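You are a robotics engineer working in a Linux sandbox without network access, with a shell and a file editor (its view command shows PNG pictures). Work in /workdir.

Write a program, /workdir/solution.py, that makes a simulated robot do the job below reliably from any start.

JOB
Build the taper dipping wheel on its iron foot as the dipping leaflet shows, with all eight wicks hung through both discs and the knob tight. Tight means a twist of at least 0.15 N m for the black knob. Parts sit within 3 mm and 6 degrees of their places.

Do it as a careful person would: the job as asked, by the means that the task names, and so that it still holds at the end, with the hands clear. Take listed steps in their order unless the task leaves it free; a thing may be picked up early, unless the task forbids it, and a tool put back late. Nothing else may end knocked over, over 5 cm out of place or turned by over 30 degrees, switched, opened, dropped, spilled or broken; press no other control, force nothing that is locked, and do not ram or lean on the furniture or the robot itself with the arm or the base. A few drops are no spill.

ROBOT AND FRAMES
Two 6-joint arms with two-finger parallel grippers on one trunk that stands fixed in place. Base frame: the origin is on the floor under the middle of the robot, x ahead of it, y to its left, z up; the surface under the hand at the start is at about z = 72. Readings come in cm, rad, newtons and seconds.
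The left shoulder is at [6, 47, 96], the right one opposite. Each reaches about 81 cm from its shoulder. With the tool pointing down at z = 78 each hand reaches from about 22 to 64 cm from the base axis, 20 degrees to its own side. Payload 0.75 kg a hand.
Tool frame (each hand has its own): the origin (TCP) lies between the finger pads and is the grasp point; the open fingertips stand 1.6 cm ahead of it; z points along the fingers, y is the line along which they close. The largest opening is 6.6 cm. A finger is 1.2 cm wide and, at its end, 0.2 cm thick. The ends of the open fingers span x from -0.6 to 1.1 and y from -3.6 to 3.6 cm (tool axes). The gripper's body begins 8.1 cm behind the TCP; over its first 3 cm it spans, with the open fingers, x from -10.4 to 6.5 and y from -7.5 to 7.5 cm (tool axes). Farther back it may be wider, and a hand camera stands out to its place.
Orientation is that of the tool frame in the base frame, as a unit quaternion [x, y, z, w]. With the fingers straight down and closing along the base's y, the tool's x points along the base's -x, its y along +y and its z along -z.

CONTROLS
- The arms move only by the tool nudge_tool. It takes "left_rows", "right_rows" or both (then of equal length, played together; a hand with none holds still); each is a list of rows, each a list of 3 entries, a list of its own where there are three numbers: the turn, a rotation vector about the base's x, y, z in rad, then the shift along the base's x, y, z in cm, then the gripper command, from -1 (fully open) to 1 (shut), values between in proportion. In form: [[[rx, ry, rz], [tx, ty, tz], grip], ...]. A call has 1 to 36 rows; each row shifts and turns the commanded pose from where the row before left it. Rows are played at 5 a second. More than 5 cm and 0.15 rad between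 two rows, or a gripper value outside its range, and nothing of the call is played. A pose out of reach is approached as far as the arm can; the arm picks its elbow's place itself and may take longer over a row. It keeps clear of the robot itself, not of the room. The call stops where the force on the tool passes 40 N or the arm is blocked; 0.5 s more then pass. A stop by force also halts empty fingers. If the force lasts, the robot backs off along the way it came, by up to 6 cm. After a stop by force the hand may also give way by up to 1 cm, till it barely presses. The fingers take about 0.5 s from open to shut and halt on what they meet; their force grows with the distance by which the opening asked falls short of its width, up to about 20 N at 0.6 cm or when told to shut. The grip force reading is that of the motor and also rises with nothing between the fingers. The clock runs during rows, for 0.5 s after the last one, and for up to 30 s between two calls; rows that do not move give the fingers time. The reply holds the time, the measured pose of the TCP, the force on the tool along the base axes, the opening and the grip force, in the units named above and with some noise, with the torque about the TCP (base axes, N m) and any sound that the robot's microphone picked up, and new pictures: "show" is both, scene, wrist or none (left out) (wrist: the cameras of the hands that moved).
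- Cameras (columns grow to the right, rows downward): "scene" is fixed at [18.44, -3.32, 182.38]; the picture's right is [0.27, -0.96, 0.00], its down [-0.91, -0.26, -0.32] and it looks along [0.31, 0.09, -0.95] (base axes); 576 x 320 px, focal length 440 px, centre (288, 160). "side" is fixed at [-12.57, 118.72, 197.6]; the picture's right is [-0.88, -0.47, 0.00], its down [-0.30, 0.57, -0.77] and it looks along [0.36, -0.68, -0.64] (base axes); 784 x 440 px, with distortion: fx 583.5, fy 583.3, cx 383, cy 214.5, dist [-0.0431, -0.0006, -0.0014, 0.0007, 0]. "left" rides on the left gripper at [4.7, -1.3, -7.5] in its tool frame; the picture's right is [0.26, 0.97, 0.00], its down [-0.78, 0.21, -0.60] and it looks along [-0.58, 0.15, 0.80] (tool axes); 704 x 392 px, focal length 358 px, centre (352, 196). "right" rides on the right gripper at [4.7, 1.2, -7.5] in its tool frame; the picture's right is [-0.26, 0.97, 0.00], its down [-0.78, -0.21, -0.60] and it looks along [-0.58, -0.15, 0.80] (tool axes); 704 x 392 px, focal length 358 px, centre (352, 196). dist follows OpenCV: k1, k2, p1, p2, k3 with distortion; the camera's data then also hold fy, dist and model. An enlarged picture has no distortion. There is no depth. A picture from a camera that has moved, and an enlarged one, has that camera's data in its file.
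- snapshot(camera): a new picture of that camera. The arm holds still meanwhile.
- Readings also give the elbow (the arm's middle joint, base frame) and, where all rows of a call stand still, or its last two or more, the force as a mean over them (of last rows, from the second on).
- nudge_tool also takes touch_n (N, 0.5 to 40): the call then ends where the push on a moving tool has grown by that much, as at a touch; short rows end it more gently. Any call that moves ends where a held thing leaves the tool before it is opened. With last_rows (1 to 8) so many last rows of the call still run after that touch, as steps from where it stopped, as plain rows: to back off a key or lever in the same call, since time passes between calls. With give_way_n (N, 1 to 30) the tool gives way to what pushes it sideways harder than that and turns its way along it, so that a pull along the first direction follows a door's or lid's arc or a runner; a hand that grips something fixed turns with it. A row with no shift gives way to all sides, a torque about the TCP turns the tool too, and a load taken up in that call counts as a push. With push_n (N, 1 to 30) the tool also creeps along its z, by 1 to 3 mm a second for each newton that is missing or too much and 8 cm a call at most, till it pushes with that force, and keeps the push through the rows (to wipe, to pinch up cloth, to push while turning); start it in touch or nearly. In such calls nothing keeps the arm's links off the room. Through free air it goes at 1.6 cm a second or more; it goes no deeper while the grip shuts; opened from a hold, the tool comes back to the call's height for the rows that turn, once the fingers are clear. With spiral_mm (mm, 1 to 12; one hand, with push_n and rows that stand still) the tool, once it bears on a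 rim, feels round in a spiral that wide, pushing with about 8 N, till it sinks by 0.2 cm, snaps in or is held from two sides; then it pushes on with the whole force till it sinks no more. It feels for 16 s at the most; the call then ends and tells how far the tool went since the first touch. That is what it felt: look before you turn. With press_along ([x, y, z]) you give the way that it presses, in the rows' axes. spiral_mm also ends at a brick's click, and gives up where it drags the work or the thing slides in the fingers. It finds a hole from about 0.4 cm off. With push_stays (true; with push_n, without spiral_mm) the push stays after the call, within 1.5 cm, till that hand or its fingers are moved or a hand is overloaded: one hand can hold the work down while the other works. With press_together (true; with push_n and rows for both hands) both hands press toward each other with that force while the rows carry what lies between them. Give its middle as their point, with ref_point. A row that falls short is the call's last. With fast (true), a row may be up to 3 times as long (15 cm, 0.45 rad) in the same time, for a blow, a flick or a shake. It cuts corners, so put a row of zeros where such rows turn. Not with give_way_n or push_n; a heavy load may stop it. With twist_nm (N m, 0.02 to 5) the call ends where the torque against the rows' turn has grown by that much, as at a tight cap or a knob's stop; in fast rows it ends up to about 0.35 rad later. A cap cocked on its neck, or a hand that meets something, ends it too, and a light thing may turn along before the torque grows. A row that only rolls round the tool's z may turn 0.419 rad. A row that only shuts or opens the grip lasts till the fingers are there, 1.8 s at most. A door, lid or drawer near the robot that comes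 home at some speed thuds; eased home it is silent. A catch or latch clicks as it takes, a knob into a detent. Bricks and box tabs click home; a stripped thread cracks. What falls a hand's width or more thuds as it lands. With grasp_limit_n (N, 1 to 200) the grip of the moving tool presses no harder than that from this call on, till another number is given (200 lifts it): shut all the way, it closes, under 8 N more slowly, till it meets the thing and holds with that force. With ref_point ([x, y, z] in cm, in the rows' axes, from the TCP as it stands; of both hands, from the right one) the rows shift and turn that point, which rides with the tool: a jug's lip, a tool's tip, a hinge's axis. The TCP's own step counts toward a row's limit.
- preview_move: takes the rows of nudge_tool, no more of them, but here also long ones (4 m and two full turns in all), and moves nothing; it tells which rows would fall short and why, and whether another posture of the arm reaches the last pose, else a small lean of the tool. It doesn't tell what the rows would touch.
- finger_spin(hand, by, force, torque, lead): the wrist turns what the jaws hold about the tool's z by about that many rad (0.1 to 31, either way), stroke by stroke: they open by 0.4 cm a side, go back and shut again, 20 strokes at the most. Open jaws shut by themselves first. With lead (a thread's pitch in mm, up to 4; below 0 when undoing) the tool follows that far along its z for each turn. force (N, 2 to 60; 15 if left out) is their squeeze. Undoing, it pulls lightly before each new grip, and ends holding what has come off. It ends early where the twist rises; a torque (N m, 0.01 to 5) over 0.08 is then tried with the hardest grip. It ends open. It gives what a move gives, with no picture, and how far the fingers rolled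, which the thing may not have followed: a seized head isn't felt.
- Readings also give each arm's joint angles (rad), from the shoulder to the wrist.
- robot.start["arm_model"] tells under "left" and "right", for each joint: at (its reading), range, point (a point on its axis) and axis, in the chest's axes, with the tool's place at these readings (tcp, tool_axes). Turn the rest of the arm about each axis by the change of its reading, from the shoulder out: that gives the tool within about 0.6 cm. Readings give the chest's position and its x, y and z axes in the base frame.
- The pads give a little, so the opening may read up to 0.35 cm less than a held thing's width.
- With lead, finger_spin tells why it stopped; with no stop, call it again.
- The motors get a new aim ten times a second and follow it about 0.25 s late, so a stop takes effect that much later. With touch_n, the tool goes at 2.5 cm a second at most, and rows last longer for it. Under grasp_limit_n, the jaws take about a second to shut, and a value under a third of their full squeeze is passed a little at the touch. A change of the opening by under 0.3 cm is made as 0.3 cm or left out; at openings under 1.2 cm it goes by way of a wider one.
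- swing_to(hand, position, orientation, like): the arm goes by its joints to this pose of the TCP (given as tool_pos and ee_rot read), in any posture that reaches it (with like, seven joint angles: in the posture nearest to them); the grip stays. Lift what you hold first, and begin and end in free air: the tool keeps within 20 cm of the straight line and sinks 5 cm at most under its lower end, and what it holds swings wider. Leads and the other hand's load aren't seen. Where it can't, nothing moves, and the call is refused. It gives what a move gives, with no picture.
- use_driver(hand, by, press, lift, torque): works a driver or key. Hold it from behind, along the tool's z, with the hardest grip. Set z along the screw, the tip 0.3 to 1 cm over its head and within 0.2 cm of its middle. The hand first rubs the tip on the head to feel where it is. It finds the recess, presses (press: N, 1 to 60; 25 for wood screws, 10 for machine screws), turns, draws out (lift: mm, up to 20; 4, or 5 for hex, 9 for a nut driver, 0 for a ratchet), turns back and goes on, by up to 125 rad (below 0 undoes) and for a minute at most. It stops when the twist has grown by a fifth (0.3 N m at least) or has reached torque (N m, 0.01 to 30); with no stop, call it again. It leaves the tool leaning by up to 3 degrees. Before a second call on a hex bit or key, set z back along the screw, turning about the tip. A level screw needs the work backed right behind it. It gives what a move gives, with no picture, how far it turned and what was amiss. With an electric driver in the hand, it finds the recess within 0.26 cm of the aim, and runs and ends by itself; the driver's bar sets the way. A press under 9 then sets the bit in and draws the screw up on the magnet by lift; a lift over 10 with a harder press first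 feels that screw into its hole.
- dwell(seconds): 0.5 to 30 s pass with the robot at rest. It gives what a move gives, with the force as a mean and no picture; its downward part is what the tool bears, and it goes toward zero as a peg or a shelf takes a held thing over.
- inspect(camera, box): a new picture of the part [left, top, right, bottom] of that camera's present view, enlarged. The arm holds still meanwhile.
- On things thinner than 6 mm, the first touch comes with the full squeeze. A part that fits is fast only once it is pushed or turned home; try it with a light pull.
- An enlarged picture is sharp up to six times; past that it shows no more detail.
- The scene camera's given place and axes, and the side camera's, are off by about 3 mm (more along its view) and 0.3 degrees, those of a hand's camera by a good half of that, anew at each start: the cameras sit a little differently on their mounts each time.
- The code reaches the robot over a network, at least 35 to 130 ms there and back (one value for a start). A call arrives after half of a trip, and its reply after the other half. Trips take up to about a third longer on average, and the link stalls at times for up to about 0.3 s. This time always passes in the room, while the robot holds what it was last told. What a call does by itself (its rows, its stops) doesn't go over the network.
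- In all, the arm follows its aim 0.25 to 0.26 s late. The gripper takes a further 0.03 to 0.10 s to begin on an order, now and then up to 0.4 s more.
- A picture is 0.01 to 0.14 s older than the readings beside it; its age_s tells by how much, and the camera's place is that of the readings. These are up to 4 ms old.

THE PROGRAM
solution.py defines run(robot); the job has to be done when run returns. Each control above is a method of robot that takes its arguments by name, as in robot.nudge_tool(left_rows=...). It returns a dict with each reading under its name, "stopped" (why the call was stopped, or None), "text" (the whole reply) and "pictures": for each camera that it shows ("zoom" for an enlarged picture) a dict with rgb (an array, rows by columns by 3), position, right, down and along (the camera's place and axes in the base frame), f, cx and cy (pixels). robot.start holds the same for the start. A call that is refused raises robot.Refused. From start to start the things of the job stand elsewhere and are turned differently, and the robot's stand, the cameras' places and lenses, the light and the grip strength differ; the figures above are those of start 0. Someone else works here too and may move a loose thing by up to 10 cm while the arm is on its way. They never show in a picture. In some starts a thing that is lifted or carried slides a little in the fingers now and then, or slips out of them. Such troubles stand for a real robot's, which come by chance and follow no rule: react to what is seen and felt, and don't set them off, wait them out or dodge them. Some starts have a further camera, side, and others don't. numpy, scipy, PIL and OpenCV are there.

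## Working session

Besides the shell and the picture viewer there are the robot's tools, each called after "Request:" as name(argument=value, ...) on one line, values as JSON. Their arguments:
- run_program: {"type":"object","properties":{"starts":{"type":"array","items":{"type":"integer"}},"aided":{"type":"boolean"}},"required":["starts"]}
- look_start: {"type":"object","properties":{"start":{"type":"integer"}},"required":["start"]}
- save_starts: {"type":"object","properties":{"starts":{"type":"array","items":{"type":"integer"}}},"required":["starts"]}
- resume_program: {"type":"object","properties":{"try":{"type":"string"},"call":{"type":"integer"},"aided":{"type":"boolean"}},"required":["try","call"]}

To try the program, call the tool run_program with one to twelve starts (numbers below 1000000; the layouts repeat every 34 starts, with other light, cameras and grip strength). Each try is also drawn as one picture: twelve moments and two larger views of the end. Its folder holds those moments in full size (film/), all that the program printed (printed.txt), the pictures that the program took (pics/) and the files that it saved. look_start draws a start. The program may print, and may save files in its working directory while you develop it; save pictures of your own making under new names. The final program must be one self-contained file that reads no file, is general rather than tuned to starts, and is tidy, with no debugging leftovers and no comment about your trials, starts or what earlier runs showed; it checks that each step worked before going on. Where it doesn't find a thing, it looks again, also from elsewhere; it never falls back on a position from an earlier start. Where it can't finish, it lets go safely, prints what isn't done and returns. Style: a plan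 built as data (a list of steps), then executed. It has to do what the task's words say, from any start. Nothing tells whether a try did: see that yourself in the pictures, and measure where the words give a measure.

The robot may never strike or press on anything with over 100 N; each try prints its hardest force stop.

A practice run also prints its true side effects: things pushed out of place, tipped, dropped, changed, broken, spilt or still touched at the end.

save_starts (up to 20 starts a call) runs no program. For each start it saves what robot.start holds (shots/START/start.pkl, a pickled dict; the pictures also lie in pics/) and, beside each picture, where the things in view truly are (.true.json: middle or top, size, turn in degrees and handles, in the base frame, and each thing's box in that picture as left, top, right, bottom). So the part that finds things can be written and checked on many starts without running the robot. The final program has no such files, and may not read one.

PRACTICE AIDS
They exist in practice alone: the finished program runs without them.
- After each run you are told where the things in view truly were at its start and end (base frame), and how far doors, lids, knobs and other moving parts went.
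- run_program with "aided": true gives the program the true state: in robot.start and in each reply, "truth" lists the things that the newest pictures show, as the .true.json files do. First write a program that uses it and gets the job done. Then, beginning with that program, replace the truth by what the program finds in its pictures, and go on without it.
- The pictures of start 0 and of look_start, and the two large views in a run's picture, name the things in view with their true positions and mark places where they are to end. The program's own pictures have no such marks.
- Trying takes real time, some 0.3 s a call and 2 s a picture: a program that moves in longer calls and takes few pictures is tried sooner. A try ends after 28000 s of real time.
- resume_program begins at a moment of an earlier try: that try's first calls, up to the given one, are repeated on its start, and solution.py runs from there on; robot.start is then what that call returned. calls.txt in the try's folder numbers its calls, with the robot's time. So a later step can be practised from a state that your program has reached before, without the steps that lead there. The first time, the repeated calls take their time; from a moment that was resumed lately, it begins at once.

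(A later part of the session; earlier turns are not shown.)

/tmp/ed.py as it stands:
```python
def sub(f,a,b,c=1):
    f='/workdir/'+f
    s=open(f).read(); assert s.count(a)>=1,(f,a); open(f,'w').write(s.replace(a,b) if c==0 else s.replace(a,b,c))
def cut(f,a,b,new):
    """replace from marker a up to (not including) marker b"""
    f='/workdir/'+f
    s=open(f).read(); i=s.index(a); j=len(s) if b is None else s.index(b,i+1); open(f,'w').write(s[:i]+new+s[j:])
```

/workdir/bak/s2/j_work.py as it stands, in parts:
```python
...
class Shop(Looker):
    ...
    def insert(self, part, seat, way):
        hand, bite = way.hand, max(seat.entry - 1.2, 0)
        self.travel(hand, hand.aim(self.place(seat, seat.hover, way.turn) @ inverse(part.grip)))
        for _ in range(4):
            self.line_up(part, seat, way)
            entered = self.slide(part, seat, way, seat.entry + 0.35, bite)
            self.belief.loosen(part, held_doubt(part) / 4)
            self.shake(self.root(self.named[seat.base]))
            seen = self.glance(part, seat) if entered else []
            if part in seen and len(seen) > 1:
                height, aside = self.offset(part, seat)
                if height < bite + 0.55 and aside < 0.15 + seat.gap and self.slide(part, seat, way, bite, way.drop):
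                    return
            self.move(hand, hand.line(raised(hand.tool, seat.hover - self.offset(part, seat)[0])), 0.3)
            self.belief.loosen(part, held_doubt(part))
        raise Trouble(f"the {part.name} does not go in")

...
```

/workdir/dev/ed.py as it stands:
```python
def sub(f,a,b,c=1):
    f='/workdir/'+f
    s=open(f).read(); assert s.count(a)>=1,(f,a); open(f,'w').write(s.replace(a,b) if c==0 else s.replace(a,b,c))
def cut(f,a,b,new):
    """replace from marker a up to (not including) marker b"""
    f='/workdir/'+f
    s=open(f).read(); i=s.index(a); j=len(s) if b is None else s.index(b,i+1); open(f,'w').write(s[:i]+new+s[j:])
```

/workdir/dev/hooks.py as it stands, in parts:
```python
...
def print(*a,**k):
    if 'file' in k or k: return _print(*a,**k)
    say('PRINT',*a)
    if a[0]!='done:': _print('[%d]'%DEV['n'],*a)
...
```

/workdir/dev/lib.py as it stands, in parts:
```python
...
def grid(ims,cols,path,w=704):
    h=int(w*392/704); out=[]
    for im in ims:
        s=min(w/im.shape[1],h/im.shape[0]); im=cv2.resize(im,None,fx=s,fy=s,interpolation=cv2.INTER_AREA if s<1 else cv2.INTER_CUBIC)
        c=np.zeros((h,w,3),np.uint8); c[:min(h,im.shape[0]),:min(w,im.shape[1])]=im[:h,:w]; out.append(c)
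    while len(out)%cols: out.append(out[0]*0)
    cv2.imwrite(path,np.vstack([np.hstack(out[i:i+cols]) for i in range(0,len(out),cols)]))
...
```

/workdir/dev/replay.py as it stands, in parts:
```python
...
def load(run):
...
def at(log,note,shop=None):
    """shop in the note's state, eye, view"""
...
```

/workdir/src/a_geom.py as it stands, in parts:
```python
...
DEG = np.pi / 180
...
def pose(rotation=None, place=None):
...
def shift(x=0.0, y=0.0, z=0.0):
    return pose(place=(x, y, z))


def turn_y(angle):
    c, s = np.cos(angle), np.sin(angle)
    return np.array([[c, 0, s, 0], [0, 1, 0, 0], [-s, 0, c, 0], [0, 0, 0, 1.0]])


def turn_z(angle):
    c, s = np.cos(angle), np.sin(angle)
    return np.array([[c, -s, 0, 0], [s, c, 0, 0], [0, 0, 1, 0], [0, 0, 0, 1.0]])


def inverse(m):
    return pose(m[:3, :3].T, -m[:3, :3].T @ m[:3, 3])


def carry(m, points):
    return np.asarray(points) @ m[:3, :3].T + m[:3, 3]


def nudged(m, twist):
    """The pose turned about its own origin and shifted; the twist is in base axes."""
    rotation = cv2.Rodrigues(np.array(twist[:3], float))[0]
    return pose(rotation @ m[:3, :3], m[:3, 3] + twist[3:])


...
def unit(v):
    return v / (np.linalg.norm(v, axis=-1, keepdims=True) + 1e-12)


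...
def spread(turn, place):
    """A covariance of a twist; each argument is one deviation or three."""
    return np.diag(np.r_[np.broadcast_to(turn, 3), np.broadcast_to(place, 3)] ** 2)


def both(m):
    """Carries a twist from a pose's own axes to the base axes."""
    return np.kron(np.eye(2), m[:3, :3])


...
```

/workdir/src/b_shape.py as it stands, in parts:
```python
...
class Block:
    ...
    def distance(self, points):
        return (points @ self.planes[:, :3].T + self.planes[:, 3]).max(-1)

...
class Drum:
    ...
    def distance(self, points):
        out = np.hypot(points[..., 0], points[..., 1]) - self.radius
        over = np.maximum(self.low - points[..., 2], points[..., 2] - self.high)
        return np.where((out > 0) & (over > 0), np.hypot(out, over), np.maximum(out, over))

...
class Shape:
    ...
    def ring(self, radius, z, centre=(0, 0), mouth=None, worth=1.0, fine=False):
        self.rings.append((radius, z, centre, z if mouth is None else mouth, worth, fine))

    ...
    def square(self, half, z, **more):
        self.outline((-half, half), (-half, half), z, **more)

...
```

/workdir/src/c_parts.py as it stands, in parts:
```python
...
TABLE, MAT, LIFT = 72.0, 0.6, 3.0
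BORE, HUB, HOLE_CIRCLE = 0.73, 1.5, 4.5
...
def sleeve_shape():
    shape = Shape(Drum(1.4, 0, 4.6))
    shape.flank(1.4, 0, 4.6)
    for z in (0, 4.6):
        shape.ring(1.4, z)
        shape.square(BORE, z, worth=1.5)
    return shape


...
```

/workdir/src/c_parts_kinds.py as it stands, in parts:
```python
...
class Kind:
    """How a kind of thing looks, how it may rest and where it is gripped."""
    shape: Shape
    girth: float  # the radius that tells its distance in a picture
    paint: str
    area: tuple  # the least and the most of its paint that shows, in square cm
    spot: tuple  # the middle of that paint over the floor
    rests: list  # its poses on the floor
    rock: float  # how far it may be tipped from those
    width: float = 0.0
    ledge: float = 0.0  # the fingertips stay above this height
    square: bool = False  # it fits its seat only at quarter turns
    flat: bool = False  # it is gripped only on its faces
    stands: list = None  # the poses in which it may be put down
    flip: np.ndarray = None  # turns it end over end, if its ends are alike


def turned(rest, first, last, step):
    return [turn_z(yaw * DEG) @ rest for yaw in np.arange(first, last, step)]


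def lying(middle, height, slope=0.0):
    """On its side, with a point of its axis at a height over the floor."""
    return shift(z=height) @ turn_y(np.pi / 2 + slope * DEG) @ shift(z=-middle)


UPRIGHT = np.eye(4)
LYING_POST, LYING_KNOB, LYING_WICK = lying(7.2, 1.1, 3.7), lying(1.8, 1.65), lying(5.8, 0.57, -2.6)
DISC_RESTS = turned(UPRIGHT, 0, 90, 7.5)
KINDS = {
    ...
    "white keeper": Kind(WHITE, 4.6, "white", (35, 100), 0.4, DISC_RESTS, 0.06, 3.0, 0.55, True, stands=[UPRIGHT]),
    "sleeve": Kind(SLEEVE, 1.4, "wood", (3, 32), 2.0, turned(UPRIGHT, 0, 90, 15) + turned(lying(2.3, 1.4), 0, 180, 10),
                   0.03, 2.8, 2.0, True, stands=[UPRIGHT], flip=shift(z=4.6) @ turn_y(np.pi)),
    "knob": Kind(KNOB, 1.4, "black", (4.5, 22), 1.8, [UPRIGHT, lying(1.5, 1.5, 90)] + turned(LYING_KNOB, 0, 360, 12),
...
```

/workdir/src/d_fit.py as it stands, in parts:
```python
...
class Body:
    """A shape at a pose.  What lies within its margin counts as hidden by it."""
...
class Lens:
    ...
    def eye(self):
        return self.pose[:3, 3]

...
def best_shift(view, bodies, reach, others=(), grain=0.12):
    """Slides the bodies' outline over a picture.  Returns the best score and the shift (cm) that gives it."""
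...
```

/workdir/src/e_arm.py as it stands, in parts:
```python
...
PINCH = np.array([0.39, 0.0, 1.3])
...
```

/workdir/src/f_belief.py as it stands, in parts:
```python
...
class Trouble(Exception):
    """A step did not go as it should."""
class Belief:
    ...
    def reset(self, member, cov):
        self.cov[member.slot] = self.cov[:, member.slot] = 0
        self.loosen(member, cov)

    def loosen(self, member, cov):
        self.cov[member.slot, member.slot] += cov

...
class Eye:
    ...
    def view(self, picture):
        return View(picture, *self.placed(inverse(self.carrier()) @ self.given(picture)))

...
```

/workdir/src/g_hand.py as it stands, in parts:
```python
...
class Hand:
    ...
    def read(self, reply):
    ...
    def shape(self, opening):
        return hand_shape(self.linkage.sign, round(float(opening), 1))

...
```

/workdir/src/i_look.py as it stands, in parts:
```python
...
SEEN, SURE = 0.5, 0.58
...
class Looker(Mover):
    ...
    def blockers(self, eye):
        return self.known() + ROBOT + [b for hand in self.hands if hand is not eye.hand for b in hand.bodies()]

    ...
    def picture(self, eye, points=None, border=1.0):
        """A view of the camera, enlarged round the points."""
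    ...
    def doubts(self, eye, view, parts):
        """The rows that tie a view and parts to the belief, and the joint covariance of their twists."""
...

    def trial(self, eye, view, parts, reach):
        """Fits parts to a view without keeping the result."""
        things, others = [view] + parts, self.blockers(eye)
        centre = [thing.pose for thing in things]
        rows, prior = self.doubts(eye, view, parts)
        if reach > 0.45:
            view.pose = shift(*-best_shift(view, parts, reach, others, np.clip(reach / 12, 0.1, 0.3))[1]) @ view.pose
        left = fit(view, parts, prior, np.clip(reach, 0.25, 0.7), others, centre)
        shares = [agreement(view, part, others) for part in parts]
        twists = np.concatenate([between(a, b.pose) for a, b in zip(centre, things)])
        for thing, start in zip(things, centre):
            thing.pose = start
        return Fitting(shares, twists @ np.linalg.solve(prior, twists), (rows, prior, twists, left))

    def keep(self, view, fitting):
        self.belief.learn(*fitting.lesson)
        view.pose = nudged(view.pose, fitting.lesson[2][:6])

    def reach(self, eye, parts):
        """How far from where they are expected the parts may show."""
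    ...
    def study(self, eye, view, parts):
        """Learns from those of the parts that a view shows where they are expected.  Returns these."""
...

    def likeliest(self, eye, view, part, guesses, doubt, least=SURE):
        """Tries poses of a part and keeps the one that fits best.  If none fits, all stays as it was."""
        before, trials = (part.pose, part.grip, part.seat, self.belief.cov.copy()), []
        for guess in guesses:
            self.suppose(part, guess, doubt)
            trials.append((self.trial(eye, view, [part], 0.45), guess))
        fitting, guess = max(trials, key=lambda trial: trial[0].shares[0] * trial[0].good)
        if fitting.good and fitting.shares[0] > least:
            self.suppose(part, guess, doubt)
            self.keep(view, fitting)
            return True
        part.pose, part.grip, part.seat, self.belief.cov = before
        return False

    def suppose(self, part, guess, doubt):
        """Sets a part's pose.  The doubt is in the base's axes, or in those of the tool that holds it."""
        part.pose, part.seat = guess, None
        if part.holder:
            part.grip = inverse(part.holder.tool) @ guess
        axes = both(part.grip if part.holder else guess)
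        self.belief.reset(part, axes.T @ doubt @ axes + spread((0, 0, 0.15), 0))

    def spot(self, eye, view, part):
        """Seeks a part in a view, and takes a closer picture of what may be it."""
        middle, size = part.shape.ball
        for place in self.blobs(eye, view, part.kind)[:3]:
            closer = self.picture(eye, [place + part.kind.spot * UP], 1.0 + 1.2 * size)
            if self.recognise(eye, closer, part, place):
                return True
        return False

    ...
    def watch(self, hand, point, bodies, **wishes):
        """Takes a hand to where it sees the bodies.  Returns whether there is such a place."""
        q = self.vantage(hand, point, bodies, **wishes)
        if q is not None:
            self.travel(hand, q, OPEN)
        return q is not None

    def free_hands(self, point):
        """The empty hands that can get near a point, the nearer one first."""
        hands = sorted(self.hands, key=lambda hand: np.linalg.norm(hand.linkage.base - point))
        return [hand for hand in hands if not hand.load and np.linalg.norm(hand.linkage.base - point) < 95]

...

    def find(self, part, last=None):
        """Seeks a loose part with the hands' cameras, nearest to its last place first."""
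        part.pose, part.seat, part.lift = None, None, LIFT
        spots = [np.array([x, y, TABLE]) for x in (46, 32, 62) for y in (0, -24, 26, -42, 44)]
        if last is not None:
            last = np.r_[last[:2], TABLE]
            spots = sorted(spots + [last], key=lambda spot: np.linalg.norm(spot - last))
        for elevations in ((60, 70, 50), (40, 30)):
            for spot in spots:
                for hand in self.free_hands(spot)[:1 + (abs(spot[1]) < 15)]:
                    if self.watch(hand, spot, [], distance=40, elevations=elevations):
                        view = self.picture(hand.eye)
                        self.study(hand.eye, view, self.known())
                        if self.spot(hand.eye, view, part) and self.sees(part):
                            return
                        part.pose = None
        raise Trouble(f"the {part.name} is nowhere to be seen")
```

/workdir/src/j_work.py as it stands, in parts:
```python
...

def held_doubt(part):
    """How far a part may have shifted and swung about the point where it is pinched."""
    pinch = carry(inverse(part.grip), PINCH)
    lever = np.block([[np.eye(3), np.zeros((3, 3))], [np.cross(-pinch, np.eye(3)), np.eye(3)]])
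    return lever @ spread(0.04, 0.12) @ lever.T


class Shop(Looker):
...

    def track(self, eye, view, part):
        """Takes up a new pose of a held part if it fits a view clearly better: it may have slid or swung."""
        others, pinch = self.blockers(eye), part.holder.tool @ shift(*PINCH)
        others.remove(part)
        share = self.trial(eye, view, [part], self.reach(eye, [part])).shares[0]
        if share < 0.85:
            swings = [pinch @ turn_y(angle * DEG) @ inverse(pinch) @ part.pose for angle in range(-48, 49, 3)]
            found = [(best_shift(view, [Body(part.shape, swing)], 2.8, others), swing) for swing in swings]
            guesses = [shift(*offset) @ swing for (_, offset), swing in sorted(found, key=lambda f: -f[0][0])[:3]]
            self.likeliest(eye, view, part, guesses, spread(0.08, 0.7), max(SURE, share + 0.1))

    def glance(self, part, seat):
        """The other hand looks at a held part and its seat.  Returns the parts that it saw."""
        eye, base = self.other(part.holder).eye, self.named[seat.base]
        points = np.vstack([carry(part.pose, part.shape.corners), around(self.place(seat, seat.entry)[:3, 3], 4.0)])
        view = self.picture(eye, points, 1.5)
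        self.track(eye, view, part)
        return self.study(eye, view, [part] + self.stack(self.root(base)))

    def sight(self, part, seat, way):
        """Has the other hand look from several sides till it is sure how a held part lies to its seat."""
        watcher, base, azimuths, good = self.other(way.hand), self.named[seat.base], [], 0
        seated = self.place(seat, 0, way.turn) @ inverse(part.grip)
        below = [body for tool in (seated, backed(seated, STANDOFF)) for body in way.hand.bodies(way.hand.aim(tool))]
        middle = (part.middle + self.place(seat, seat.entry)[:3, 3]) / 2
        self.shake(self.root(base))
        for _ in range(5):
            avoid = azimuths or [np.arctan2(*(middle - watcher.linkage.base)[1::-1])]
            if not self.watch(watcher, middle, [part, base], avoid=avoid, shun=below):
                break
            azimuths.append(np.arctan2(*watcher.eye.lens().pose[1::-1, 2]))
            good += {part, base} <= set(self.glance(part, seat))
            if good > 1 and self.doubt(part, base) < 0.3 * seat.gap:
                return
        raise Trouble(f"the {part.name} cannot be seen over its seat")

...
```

```bash
cd /workdir && for r in 017_start0 017_start7 017_start16 017_start15 013_start4 013_start12 013_start7; do echo == $r; awk '/WAY sleeve/{f=1} /CONFIRMED sleeve/{print; f=0} f' runs/$r/say.txt | grep -E "sleeve|glance|lined|slide|study" | grep -v "^\[.*study" | cut -c1-150 | head -22; done
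```

```text
== 017_start0
[81 137s] WAY sleeve right lean 28 drop 0.0
[81 137s] WAY sleeve right lean 45 drop 0.0
      sleeve       ok  share 0.75 n 208 moved [ 0.04  0.03 -0.02] 0.4deg  err [-0.11 -0.07 -0.17] yaw -7.0 tilt 90.1/90
[87 150s] took sleeve 2.62
[88 158s] INHAND sleeve [-0.04  0.15  0.02 17.82]
[90 162s] slide to 0.05 True rel [-0.02 -0.08  0.02] rot [ 0.  -0.   0.1] [-2.7 -5.8  3.4]
[96 175s] recognise right sleeve [ 31.3  -19.72] True ['0.81/1', '0.81/2', '0.81/3', '0.77/2'] err [0.04 0.02 0.01] yaw -0.7 tilt 0.3/180
      sleeve       ok  share 0.80 n 352 moved [-0.05  0.   -0.06] 0.7deg  err [-0.01  0.02 -0.05] yaw -1.4 tilt 0.3/180
[98 178s] WAY sleeve right lean 28 drop 0.0
      sleeve       ok  share 0.76 n 315 moved [-0.02  0.02 -0.03] 0.1deg  err [-0.02  0.04 -0.09] yaw -1.4 tilt 0.2/180
[104 189s] took sleeve 2.67
      sleeve       ok  share 0.75 n 130 moved [ 0.02 -0.07 -0.15] 3.3deg  err [ 0.06 -0.29 -0.24] yaw -1.1 tilt 3.4/179
[107 199s] glance True 2 az -109 offset [10.69  0.12]
[109 206s] likeliest sleeve True least 0.66 ['0.81/0', '0.82/1', '0.83/3'] err [ 0.3  -0.25 -0.14] yaw -2.5 tilt 1.3/179
      sleeve       ok  share 0.86 n  54 moved [ 0.04  0.03 -0.05] 0.8deg  err [ 0.33 -0.22 -0.19] yaw -1.7 tilt 1.1/179
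[109 206s] glance True 2 az -34 offset [10.73  0.21]
      sleeve       ok  share 0.69 n 134 moved [-0.21  0.14  0.09] 7.1deg  err [ 0.12 -0.07 -0.1 ] yaw -8.8 tilt 1.1/179
[111 213s] glance True 2 az -109 offset [10.82  0.1 ]
[116 220s] lined up rel [-0.01  0.05  8.77] rot [ 0.3 -0.1 -0.1]
[117 221s] slide to 7.20 False rel [ 0.2  -0.29  8.22] rot [-0.7 -0.9 -0.2] [0.9 1.2 8.9]
      sleeve       ok  share 0.79 n 142 moved [-0.01  0.   -0.04] 2.8deg  err [ 0.08 -0.11 -0.1 ] yaw -6.2 tilt 0.4/179
[120 224s] glance True 2 az -109 offset [10.93  0.25]
== 017_start7
[97 158s] WAY sleeve right lean 42 drop 0.0
      sleeve       ok  share 0.91 n 305 moved [ 0.01 -0.01 -0.03] 0.1deg  err [-0.47  0.   -0.01] yaw 0.1 tilt 0.1/0
[107 175s] took sleeve 2.65
      sleeve       ok  share 0.95 n 125 moved [ 0.05  0.04 -0.07] 0.6deg  err [-0.47  0.   -0.15] yaw -0.6 tilt 0.2/0
[110 185s] glance True 2 az -88 offset [11.02  0.15]
      sleeve       ok  share 0.92 n  52 moved [0.01 0.04 0.09] 0.1deg  err [-0.46  0.05 -0.06] yaw -0.6 tilt 0.2/0
[112 190s] glance True 2 az -13 offset [11.12  0.28]
[114 193s] lined up rel [ 0.03 -0.06  8.83] rot [ 0.1  0.1 -0.3]
[115 195s] slide to 7.20 True rel [ 0.05 -0.05  7.14] rot [ 0.1 -0.1 -0.4] [1.1 0.8 3.4]
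      sleeve       ok  share 0.95 n  66 moved [ 0.04 -0.02 -0.01] 0.5deg  err [-0.45  0.03 -0.04] yaw -0.3 tilt 0.2/0
[116 195s] glance True 2 az -13 offset [7.14 0.16]
[119 202s] slide to 0.00 True rel [ 0.09 -0.03  0.02] rot [-0.  -0.2 -0.1] [1.8 1.7 2.5]
      sleeve       ok  share 0.93 n  85 moved [ 0.01 -0.03 -0.03] 0.3deg  err [-0.57  0.04 -0.01] yaw 0.1 tilt 0.2/0
[122 206s] CONFIRMED sleeve rel [-0.   -0.   -0.02] rot [ 0.2 -0.2 -0. ] err [-0.57  0.04 -0.01] yaw 0.1 tilt 0.2/0
== 017_start16
[113 197s] WAY sleeve right lean 35 drop 0.0
      sleeve       ok  share 0.91 n 327 moved [ 0.04  0.01 -0.02] 0.2deg  err [-0.11  0.01  0.  ] yaw -0.2 tilt 0.3/0
[119 208s] took sleeve 2.64
      sleeve       ok  share 0.92 n 135 moved [0.04 0.04 0.01] 6.0deg  err [ 0.08  0.08 -0.04] yaw -0.2 tilt 0.5/0
[122 214s] glance True 3 az -90 offset [11.06  0.03]
      sleeve       ok  share 0.91 n  71 moved [-0.01 -0.01  0.04] 0.1deg  err [ 0.07  0.07 -0.  ] yaw -0.2 tilt 0.6/0
[124 219s] glance True 3 az -15 offset [11.1  0. ]
[126 222s] lined up rel [0.06 0.04 8.79] rot [-0.   0.2 -0. ]
[127 224s] slide to 7.20 True rel [0.04 0.02 7.2 ] rot [-0.  -0.  -0.1] [0.6 1.2 2.6]
      sleeve       ok  share 0.94 n  73 moved [ 0.06 -0.    0.  ] 0.8deg  err [0.08 0.06 0.  ] yaw -0.4 tilt 0.6/0
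[128 224s] glance True 3 az -15 offset [7.2  0.04]
[131 231s] slide to 0.00 True rel [ 0.06 -0.06 -0.03] rot [-0.2  0.  -0.1] [0.9 0.4 2.9]
      sleeve       ok  share 0.92 n  86 moved [-0.01  0.05 -0.02] 0.5deg  err [ 0.03  0.13 -0.02] yaw -0.4 tilt 0.1/0
[134 234s] CONFIRMED sleeve rel [ 0.03  0.01 -0.01] rot [ 0.1 -0.2  0. ] err [ 0.03  0.13 -0.02] yaw -0.4 tilt 0.1/0
== 017_start15
[72 134s] WAY sleeve right lean 20 drop 0.0
      sleeve       ok  share 0.93 n 328 moved [-0.01  0.03  0.02] 0.1deg  err [ 0.37 -0.11 -0.24] yaw 0.2 tilt 0.1/0
[78 146s] took sleeve 2.65
      sleeve       ok  share 0.90 n 133 moved [ 0.11 -0.   -0.02] 0.9deg  err [ 0.49 -0.1  -0.15] yaw 0.7 tilt 0.6/0
[82 160s] glance True 3 az -128 offset [10.9   0.05]
      sleeve       ok  share 0.89 n  97 moved [ 0.01 -0.01  0.03] 0.5deg  err [ 0.49 -0.11 -0.12] yaw 0.3 tilt 0.3/0
[84 170s] glance True 3 az -53 offset [10.93  0.09]
[86 173s] lined up rel [0.   0.   8.62] rot [ 0.1 -0.2 -0.1]
[87 175s] slide to 7.20 True rel [ 0.03 -0.04  7.18] rot [-0.1 -0.   0.3] [0.4 0.8 3.2]
      sleeve       ok  share 0.89 n 134 moved [-0.   -0.02  0.03] 0.5deg  err [ 0.45 -0.1  -0.03] yaw -1.0 tilt 0.2/0
[88 175s] glance True 3 az -53 offset [7.23 0.12]
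[91 182s] slide to 0.00 True rel [ 0.04 -0.02  0.04] rot [-0.2 -0.2 -0.1] [1.3 1.4 2.4]
      sleeve       ok  share 0.91 n  85 moved [-0.06  0.01 -0.02] 0.6deg  err [ 0.43 -0.1  -0.08] yaw -0.3 tilt 0.5/0
[94 186s] CONFIRMED sleeve rel [-0.01 -0.01 -0.02] rot [-0.3  0.1  0. ] err [ 0.43 -0.1  -0.08] yaw -0.3 tilt 0.5/0
== 013_start4
[147 282s] WAY sleeve right lean 28 drop 0.0
      sleeve       ok  share 0.89 n 337 moved [ 0.02 -0.01 -0.08] 0.1deg  err [-0.38 -0.19 -0.14] yaw -0.0 tilt 0.2/0
[153 295s] took sleeve 2.62
      sleeve       ok  share 0.95 n 137 moved [0.02 0.1  0.01] 0.7deg  err [-0.15 -0.08 -0.04] yaw 0.7 tilt 0.2/0
[156 306s] glance True 2 az -109 offset [11.06  0.18]
      sleeve       ok  share 0.89 n  74 moved [ 0.01 -0.02  0.02] 0.0deg  err [-0.14 -0.09 -0.01] yaw 0.7 tilt 0.2/0
[158 312s] glance True 3 az -34 offset [11.07  0.21]
[164 318s] lined up rel [ 0.03 -0.07  8.74] rot [-0.1  0.1  0. ]
[165 320s] slide to 7.20 True rel [ 0.03 -0.02  7.25] rot [-0.2  0.1 -0.1] [1.2 1.  3.3]
      sleeve       ok  share 0.87 n  98 moved [-0.01 -0.02  0.01] 0.4deg  err [-0.15 -0.08 -0.02] yaw -0.1 tilt 0.5/0
[166 320s] glance True 3 az -34 offset [7.28 0.06]
[169 327s] slide to 0.00 True rel [-0.04 -0.    0.05] rot [-0.   0.   0.2] [0.6 1.3 3.7]
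      sleeve       ok  share 0.93 n  86 moved [-0.03  0.01 -0.02] 0.7deg  err [-0.23 -0.11 -0.02] yaw -0.3 tilt 0.6/0
[172 331s] CONFIRMED sleeve rel [-0.02  0.03 -0.01] rot [ 0.3 -0.1  0. ] err [-0.23 -0.11 -0.02] yaw -0.3 tilt 0.6/0
== 013_start12
[93 157s] WAY sleeve right lean 20 drop 0.0
      sleeve       ok  share 0.89 n 335 moved [-0.01  0.04 -0.02] 0.1deg  err [-0.14 -0.02 -0.1 ] yaw -0.0 tilt 0.2/0
[101 171s] took sleeve 2.65
      sleeve       ok  share 0.96 n 132 moved [-0.02 -0.01  0.04] 0.6deg  err [ 0.04 -0.07 -0.07] yaw -0.4 tilt 0.6/0
[104 183s] glance True 3 az -113 offset [11.02  0.08]
      sleeve       ok  share 0.92 n  88 moved [-0.01 -0.   -0.01] 0.1deg  err [ 0.02 -0.07 -0.08] yaw -0.4 tilt 0.7/0
[106 190s] glance True 2 az -37 offset [11.02  0.07]
[107 192s] lined up rel [0.02 0.07 8.76] rot [-0.1 -0.3  0.3]
[108 193s] slide to 7.20 True rel [-0.06  0.03  7.21] rot [-0.  -0.1 -0.2] [0.2 1.  2.6]
      sleeve       ok  share 0.92 n 120 moved [-0.01  0.01 -0.02] 0.4deg  err [-0.04 -0.04 -0.  ] yaw -0.3 tilt 0.4/0
[109 193s] glance True 2 az -37 offset [7.2  0.05]
[112 200s] slide to 0.00 True rel [-0.01  0.01  0.08] rot [ 0.   0.1 -0. ] [1.2 1.5 2.6]
      sleeve       ok  share 0.94 n  86 moved [ 0.01 -0.04 -0.02] 0.5deg  err [ 0.04  0.01 -0.02] yaw 0.1 tilt 0.6/0
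[115 204s] CONFIRMED sleeve rel [-0.01 -0.02 -0.01] rot [ 0.1 -0.2  0. ] err [ 0.04  0.01 -0.02] yaw 0.1 tilt 0.6/0
== 013_start7
[77 125s] WAY sleeve right lean 42 drop 0.0
      sleeve       ok  share 0.90 n 204 moved [ 0.01 -0.01 -0.06] 0.2deg  err [-0.46 -0.02 -0.02] yaw 0.1 tilt 0.2/0
[89 144s] took sleeve 2.65
      sleeve       ok  share 0.94 n 128 moved [-0.04  0.01  0.09] 0.5deg  err [-0.46  0.01 -0.02] yaw 0.8 tilt 0.7/1
[92 154s] glance True 2 az -88 offset [10.77  0.37]
      sleeve       ok  share 0.92 n  52 moved [ 0.01 -0.02  0.03] 0.0deg  err [-0.44 -0.01  0.01] yaw 0.9 tilt 0.7/1
[94 160s] glance True 2 az -13 offset [10.8   0.35]
[97 164s] lined up rel [ 0.07 -0.01  8.65] rot [-0.1  0.1 -0.1]
[98 165s] slide to 7.20 True rel [ 0.1  -0.02  7.52] rot [ 0.  -0.2 -0.4] [1.5 1.3 3.3]
      sleeve       ok  share 0.94 n  69 moved [ 0.03 -0.03  0.  ] 0.2deg  err [-0.48  0.03  0.03] yaw 0.0 tilt 0.3/0
[99 165s] glance True 2 az -13 offset [7.52 0.14]
[102 172s] slide to 0.00 True rel [0.1  0.08 0.21] rot [ 0.1 -0.1 -0.2] [0.8 1.3 2.9]
      sleeve       ok  share 0.92 n  83 moved [-0.01  0.05 -0.01] 0.3deg  err [-0.53  0.01 -0.  ] yaw 0.1 tilt 0.2/0
[105 177s] CONFIRMED sleeve rel [-0.    0.03 -0.01] rot [ 0.2 -0.  -0. ] err [-0.53  0.01 -0.  ] yaw 0.1 tilt 0.2/0
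```

```bash
cd /workdir && ls runs/017_start0/ | grep -E "^v00(8|9)|^v010|^v011" | tr '\n' ' '; echo; ls runs/017_start0/pics | sed -n 1,60p | tr '\n' ' '; echo; ls runs/017_start16 | grep -E "^v011|^v012" | tr '\n' ' '
```

```text
v0080_029.jpg v0083_030.jpg v0095_031.jpg v0096_032.jpg v0098_033.jpg v0100_034.jpg v0107_035.jpg v0109_036.jpg v0109_037.jpg v0111_038.jpg 
000_left.json 000_left.png 000_right.json 000_right.png 000_scene.json 000_scene.png 000_side.json 000_side.png 004_scene.json 004_scene.png 005_zoom.json 005_zoom.png 006_zoom.json 006_zoom.png 007_zoom.json 007_zoom.png 008_zoom.json 008_zoom.png 009_zoom.json 009_zoom.png 010_zoom.json 010_zoom.png 011_zoom.json 011_zoom.png 012_zoom.json 012_zoom.png 015_zoom.json 015_zoom.png 016_left.json 016_left.png 020_zoom.json 020_zoom.png 021_right.json 021_right.png 023_left.json 023_left.png 026_zoom.json 026_zoom.png 028_zoom.json 028_zoom.png 031_zoom.json 031_zoom.png 033_zoom.json 033_zoom.png 036_zoom.json 036_zoom.png 039_zoom.json 039_zoom.png 050_zoom.json 050_zoom.png 053_zoom.json 053_zoom.png 064_zoom.json 064_zoom.png 069_zoom.json 069_zoom.png 071_zoom.json 071_zoom.png 083_zoom.json 083_zoom.png 
v0113_045.jpg v0115_046.jpg v0122_047.jpg v0124_048.jpg v0128_049.jpg 
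```

```bash
cd /workdir && cat > /tmp/a.py <<'E'
exec(open('/workdir/dev/replay.py').read())
ims=[]
for run,ns in (('017_start0',(83,98,100,107,111)),('017_start16',(115,122,124))):
    log=load(run)
    for n in ns:
        p=list(log['calls'][n-1][2]['pictures'].values())[0]
        im=cv2.imread(p['file']); ims.append(im)
grid(ims,2,'/tmp/o.png',704)
E
python3 /tmp/a.py
```

```text
(no output)
```

View /tmp/o.png

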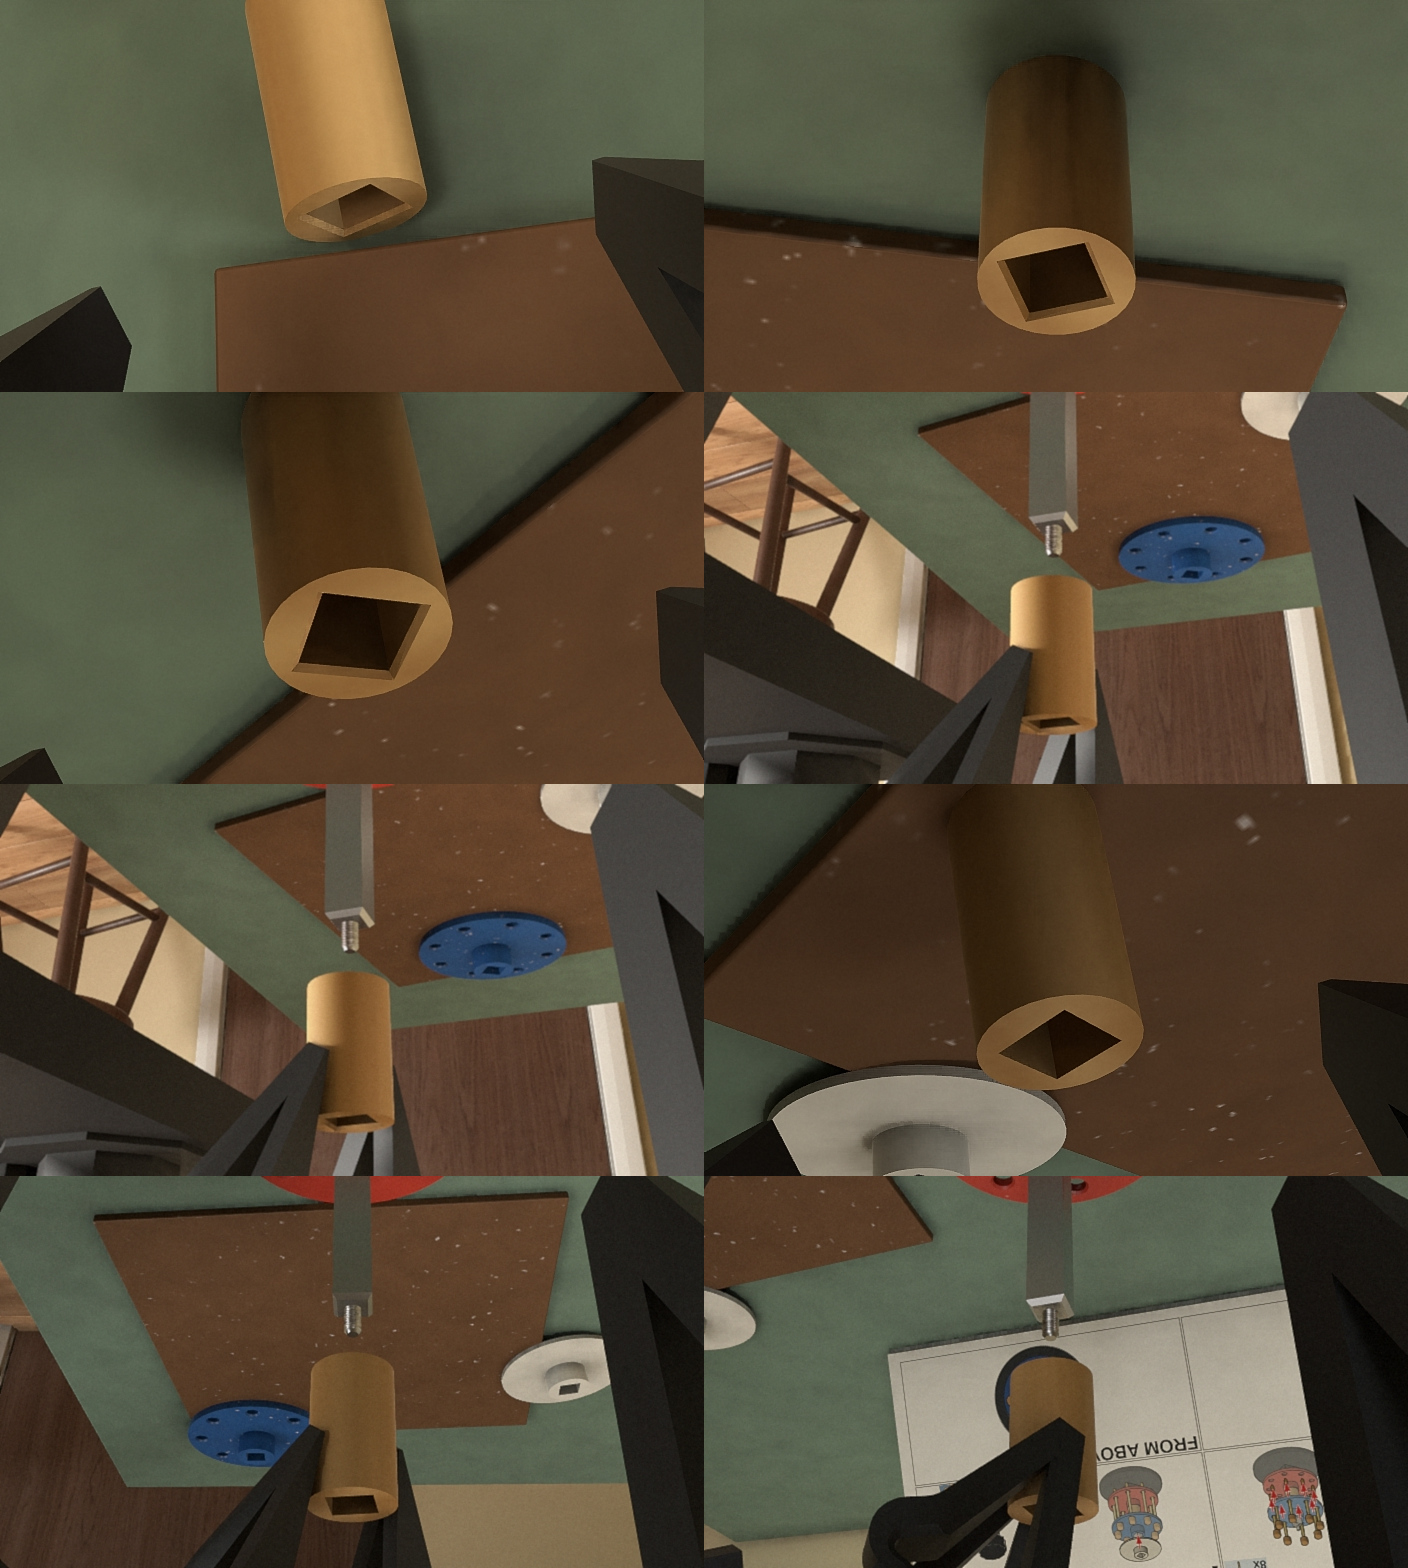

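```bash
cd /workdir && mkdir -p bak/s3 && cp -r src dev bak/s3/
python3 - <<'E'
exec(open('/workdir/dev/ed.py').read())
sub('src/c_parts.py','''    for z in (0, 4.6):
        shape.ring(1.4, z)
        shape.square(BORE, z, worth=1.5)
''','''    shape.ring(1.4, 0)
    shape.ring(1.4, 4.6)
    shape.square(BORE, 4.6, worth=1.5)
    shape.square(0.85, 0)
    shape.square(BORE, 0.12, mouth=0)
''')
sub('src/c_parts_kinds.py','''    flip: np.ndarray = None  # turns it end over end, if its ends are alike''','''    flip: np.ndarray = None  # turns it end over end, if its ends differ only in the bevel of the bore''')
sub('src/c_parts_kinds.py','''LYING_POST, LYING_KNOB, LYING_WICK = lying(7.2, 1.1, 3.7), lying(1.8, 1.65), lying(5.8, 0.57, -2.6)
''','''LYING_POST, LYING_SLEEVE = lying(7.2, 1.1, 3.7), lying(2.3, 1.4)
LYING_KNOB, LYING_WICK = lying(1.8, 1.65), lying(5.8, 0.57, -2.6)
''')
sub('src/c_parts_kinds.py','''turned(lying(2.3, 1.4), 0, 180, 10),
                   0.03, 2.8, 2.0, True, stands=[UPRIGHT], flip=shift(z=4.6) @ turn_y(np.pi)),''','''turned(LYING_SLEEVE, 0, 180, 10),
                   0.03, 2.8, 2.0, True, False, [UPRIGHT] + turned(LYING_SLEEVE, 135, 226, 45), shift(z=4.6) @ turn_y(np.pi)),''')
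sub('src/i_look.py','''    def trial(self, eye, view, parts, reach):
        """Fits parts to a view without keeping the result."""
        things, others = [view] + parts, self.blockers(eye)
        centre = [thing.pose for thing in things]
        rows, prior = self.doubts(eye, view, parts)
        if reach > 0.45:
''','''    def trial(self, eye, view, parts, reach, start=None):
        """Fits parts to a view without keeping the result.  The first part may be given a pose to start from."""
        things, others = [view] + parts, self.blockers(eye)
        centre = [thing.pose for thing in things]
        rows, prior = self.doubts(eye, view, parts)
        if start is not None:
            parts[0].pose = start
        elif reach > 0.45:
''')
sub('src/i_look.py','''        for thing, start in zip(things, centre):
            thing.pose = start
''','''        for thing, before in zip(things, centre):
            thing.pose = before
''')
E
grep -n "" src/i_look.py | sed -n 10,22p
```

```text
10:class Fitting:
11:    """How well each part lies on a picture's edges, how unlikely that is, and what it teaches."""
12:    shares: list
13:    surprise: float
14:    lesson: tuple
15:
16:    @property
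17:    def good(self):
18:        return min(self.shares) > SEEN and self.surprise < 35 + 10 * len(self.shares)
19:
20:
21:def on_bench(points):
22:    return (points[..., 0] > 17) & (points[..., 0] < 100) & (np.abs(points[..., 1] + 5) < 57)
```

```bash
cd /workdir && cat > /tmp/a.py <<'E'
exec(open('/workdir/dev/replay.py').read())
for run in ('017_start0','017_start7','017_start15','017_start16','013_start4','013_start12'):
    log=load(run)
    k=0
    for note in log['notes']:
        if note['kind']!='study' or note['eye']=='scene': continue
        try: shop,eye,view=at(log,note)
        except Exception as e: print(run,'ERR',e); break
        part=shop.named['sleeve']
        if shop.parts.index(part) not in note['parts'] or len(note['parts'])>1 or part.holder: continue
        out=[]
        for end in (np.eye(4),part.kind.flip):
            sh=[]
            for roll in range(0,90,15):
                before=part.pose,shop.belief.cov.copy()
                shop.suppose(part,part.pose@end@turn_z(roll*DEG),spread(0.03,0.3))
                f=shop.trial(eye,view,[part],0.7); sh.append(f.shares[0]*f.good)
                part.pose,shop.belief.cov=before
            out.append(np.array(sh))
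        d=unit(part.middle-view.eye)
        print(run,note['n'],'axis.view %.2f'%(d@part.pose[:3,2]),'dist %.0f'%np.linalg.norm(part.middle-view.eye),*[o.round(2) for o in out])
E
python3 /tmp/a.py
```

```text
017_start0 28 axis.view -0.10 dist 30 [0.77 0.77 0.79 0.78 0.79 0.77] [0.64 0.65 0.66 0.65 0.64 0.64]
017_start0 83 axis.view -0.51 dist 16 [0.72 0.73 0.67 0.74 0.74 0.7 ] [0.86 0.86 0.86 0.86 0.86 0.86]
017_start0 98 axis.view -0.71 dist 30 [0.71 0.71 0.73 0.66 0.73 0.71] [0.86 0.86 0.86 0.6  0.86 0.86]
017_start0 100 axis.view -0.73 dist 15 [0.71 0.65 0.75 0.68 0.74 0.65] [0.86 0.86 0.86 0.6  0.86 0.86]
017_start0 203 axis.view -0.71 dist 30 [0.77 0.78 0.78 0.7  0.77 0.76] [0.89 0.89 0.89 0.63 0.89 0.89]
017_start0 205 axis.view -0.73 dist 16 [0.71 0.69 0.67 0.67 0.74 0.66] [0.85 0.85 0.85 0.85 0.85 0.85]
017_start7 29 axis.view -0.71 dist 30 [0.89 0.89 0.89 0.64 0.89 0.89] [0.53 0.54 0.62 0.59 0.62 0.53]
017_start7 99 axis.view -0.55 dist 16 [0.87 0.87 0.87 0.86 0.86 0.86] [0.54 0.58 0.58 0.58 0.55 0.54]
017_start15 28 axis.view -0.71 dist 30 [0.85 0.85 0.85 0.62 0.85 0.85] [0.59 0.59 0.6  0.55 0.6  0.59]
017_start15 74 axis.view -0.81 dist 16 [0.92 0.92 0.92 0.64 0.92 0.92] [0.   0.   0.61 0.57 0.61 0.61]
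017_start16 48 axis.view -0.70 dist 30 [0.86 0.86 0.86 0.61 0.86 0.86] [0.59 0.59 0.58 0.54 0.59 0.59]
017_start16 115 axis.view -0.63 dist 16 [0.89 0.89 0.89 0.61 0.88 0.88] [0.52 0.52 0.58 0.58 0.58 0.52]
013_start4 28 axis.view -0.70 dist 30 [0.81 0.81 0.8  0.59 0.81 0.81] [0.55 0.55 0.56 0.54 0.56 0.55]
013_start4 149 axis.view -0.71 dist 16 [0.84 0.84 0.84 0.6  0.84 0.84] [0.53 0.53 0.57 0.55 0.53 0.53]
013_start12 45 axis.view -0.71 dist 30 [0.82 0.82 0.82 0.57 0.82 0.82] [0.53 0.53 0.56 0.52 0.55 0.53]
013_start12 95 axis.view -0.81 dist 16 [0.88 0.88 0.88 0.61 0.88 0.88] [0.57 0.58 0.59 0.54 0.59 0.58]
```

```bash
cd /workdir && python3 - <<'E'
exec(open('/workdir/dev/ed.py').read())
sub('src/j_work.py','''def held_doubt(part):
    """How far a part may have shifted and swung about the point where it is pinched."""
    pinch = carry(inverse(part.grip), PINCH)
    lever = np.block([[np.eye(3), np.zeros((3, 3))], [np.cross(-pinch, np.eye(3)), np.eye(3)]])
    return lever @ spread(0.04, 0.12) @ lever.T
''','''def held_doubt(part, doubt=spread(0.04, 0.12)):
    """How far a part may have swung and shifted, given that about the point where it is pinched in the tool's axes."""
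    pinch = carry(inverse(part.grip), PINCH)
    lever = np.block([[np.eye(3), np.zeros((3, 3))], [np.cross(-pinch, np.eye(3)), np.eye(3)]]) @ both(part.grip).T
    return lever @ doubt @ lever.T
''')
cut('src/j_work.py','    def track(self, eye, view, part):','    def glance(self','''    def track(self, eye, view, part):
        """Follows a held part that has slid or swung in the fingers, if a view fits that clearly better."""
        plain = self.trial(eye, view, [part], self.reach(eye, [part]))
        if plain.merit > 0.8:
            return
        others, pinch = [b for b in self.blockers(eye) if b is not part], part.holder.tool @ shift(*PINCH)
        swings = [pinch @ turn_y(angle * DEG) @ inverse(pinch) @ part.pose for angle in range(-48, 49, 3)]
        found = [(*best_shift(view, [Body(part.shape, swing)], 3.2, others), swing) for swing in swings]
        before = self.belief.cov.copy()
        self.belief.loosen(part, held_doubt(part, spread((0, 0.3, 0), (1, 0, 1))))
        best = max((self.trial(eye, view, [part], 0.45, shift(*offset) @ swing)
                    for _, offset, swing in sorted(found, key=lambda f: -f[0])[:4]), key=lambda fitting: fitting.merit)
        pinched = part.shape.distance(carry(inverse(nudged(part.pose, best.lesson[2][6:])), pinch[:3, 3])) < 0.3
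        if pinched and best.merit > max(SURE, plain.merit + 0.12):
            self.keep(view, best)
        else:
            self.belief.cov = before

''')
sub('src/j_work.py','''            good += {part, base} <= set(self.glance(part, seat))
''','''            seen = self.glance(part, seat)
            good += part in seen and len(seen) > 1
''')
sub('src/i_look.py','''        return min(self.shares) > SEEN and self.surprise < 35 + 10 * len(self.shares)
''','''        return min(self.shares) > SEEN and self.surprise < 35 + 10 * len(self.shares)

    @property
    def merit(self):
        return min(self.shares) * self.good
''')
cut('src/i_look.py','    def likeliest(self','    def spot(self','''    def likeliest(self, eye, view, part, guesses, doubt):
        """Tries poses of a loose part and keeps the one that fits best.  If none fits, all stays as it was."""
        before, trials = (part.pose, part.seat, self.belief.cov.copy()), []
        for guess in guesses:
            self.suppose(part, guess, doubt)
            trials.append((self.trial(eye, view, [part], 0.6), guess))
        fitting, guess = max(trials, key=lambda trial: trial[0].merit)
        if fitting.merit > SURE:
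            self.suppose(part, guess, doubt)
            self.keep(view, fitting)
            return True
        part.pose, part.seat, self.belief.cov = before
        return False

    def suppose(self, part, guess, doubt):
        """Sets a loose part's pose.  The doubt is in the base's axes."""
        part.pose, part.seat = guess, None
        self.belief.reset(part, both(guess).T @ doubt @ both(guess) + spread((0, 0, 0.15), 0))

''')
cut('src/i_look.py','    def find(self, part, last=None):','''        for elevations in ((60''','''    def tell_ends(self, part):
        """Looks into a sleeve's bore to tell its bevelled lower end from its upper one."""
        axis = part.pose[:3, 2]
        sideways = [np.arctan2(axis[0], -axis[1])] * 2 if abs(axis[2]) < 0.5 else []
        guesses = [part.pose @ end @ turn_z(roll * DEG) for end in (UPRIGHT, part.kind.flip) for roll in (0, 30, 60)]
        for hand in self.free_hands(part.middle):
            if self.watch(hand, part.middle, [], elevations=(40, 32, 50), avoid=sideways):
                view = self.picture(hand.eye, carry(part.pose, part.shape.corners), 1.5)
                self.study(hand.eye, view, [part])
                if self.likeliest(hand.eye, view, part, guesses, spread(0.03, 0.4)):
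                    return
        raise Trouble(f"the {part.name} is not where it was")

    def find(self, part, last=None):
        """Seeks a loose part with the hands' cameras, nearest to its last place first."""
        part.pose, part.seat, part.lift = None, None, LIFT
        spots = [np.array([x, y, TABLE]) for x in (46, 32, 62) for y in (0, -24, 26, -42, 44)]
        if last is not None:
            last = np.r_[last[:2], TABLE]
            spots = sorted(spots + [last], key=lambda spot: np.linalg.norm(spot - last))
''')
E
sed -n '/def tell_ends/,$p' src/i_look.py; cat dev/ed.py
```

```text
    def tell_ends(self, part):
        """Looks into a sleeve's bore to tell its bevelled lower end from its upper one."""
        axis = part.pose[:3, 2]
        sideways = [np.arctan2(axis[0], -axis[1])] * 2 if abs(axis[2]) < 0.5 else []
        guesses = [part.pose @ end @ turn_z(roll * DEG) for end in (UPRIGHT, part.kind.flip) for roll in (0, 30, 60)]
        for hand in self.free_hands(part.middle):
            if self.watch(hand, part.middle, [], elevations=(40, 32, 50), avoid=sideways):
                view = self.picture(hand.eye, carry(part.pose, part.shape.corners), 1.5)
                self.study(hand.eye, view, [part])
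                if self.likeliest(hand.eye, view, part, guesses, spread(0.03, 0.4)):
                    return
        raise Trouble(f"the {part.name} is not where it was")

    def find(self, part, last=None):
        """Seeks a loose part with the hands' cameras, nearest to its last place first."""
        part.pose, part.seat, part.lift = None, None, LIFT
        spots = [np.array([x, y, TABLE]) for x in (46, 32, 62) for y in (0, -24, 26, -42, 44)]
        if last is not None:
            last = np.r_[last[:2], TABLE]
            spots = sorted(spots + [last], key=lambda spot: np.linalg.norm(spot - last))
        for elevations in ((60, 70, 50), (40, 30)):
            for spot in spots:
                for hand in self.free_hands(spot)[:1 + (abs(spot[1]) < 15)]:
                    if self.watch(hand, spot, [], distance=40, elevations=elevations):
                        view = self.picture(hand.eye)
                        self.study(hand.eye, view, self.known())
                        if self.spot(hand.eye, view, part) and self.sees(part):
                            return
                        part.pose = None
        raise Trouble(f"the {part.name} is nowhere to be seen")
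def sub(f,a,b,c=1):
    f='/workdir/'+f
    s=open(f).read(); assert s.count(a)>=1,(f,a); open(f,'w').write(s.replace(a,b) if c==0 else s.replace(a,b,c))
def cut(f,a,b,new):
    """replace from marker a up to (not including) marker b"""
    f='/workdir/'+f
    s=open(f).read(); i=s.index(a); j=len(s) if b is None else s.index(b,i+1); open(f,'w').write(s[:i]+new+s[j:])
```

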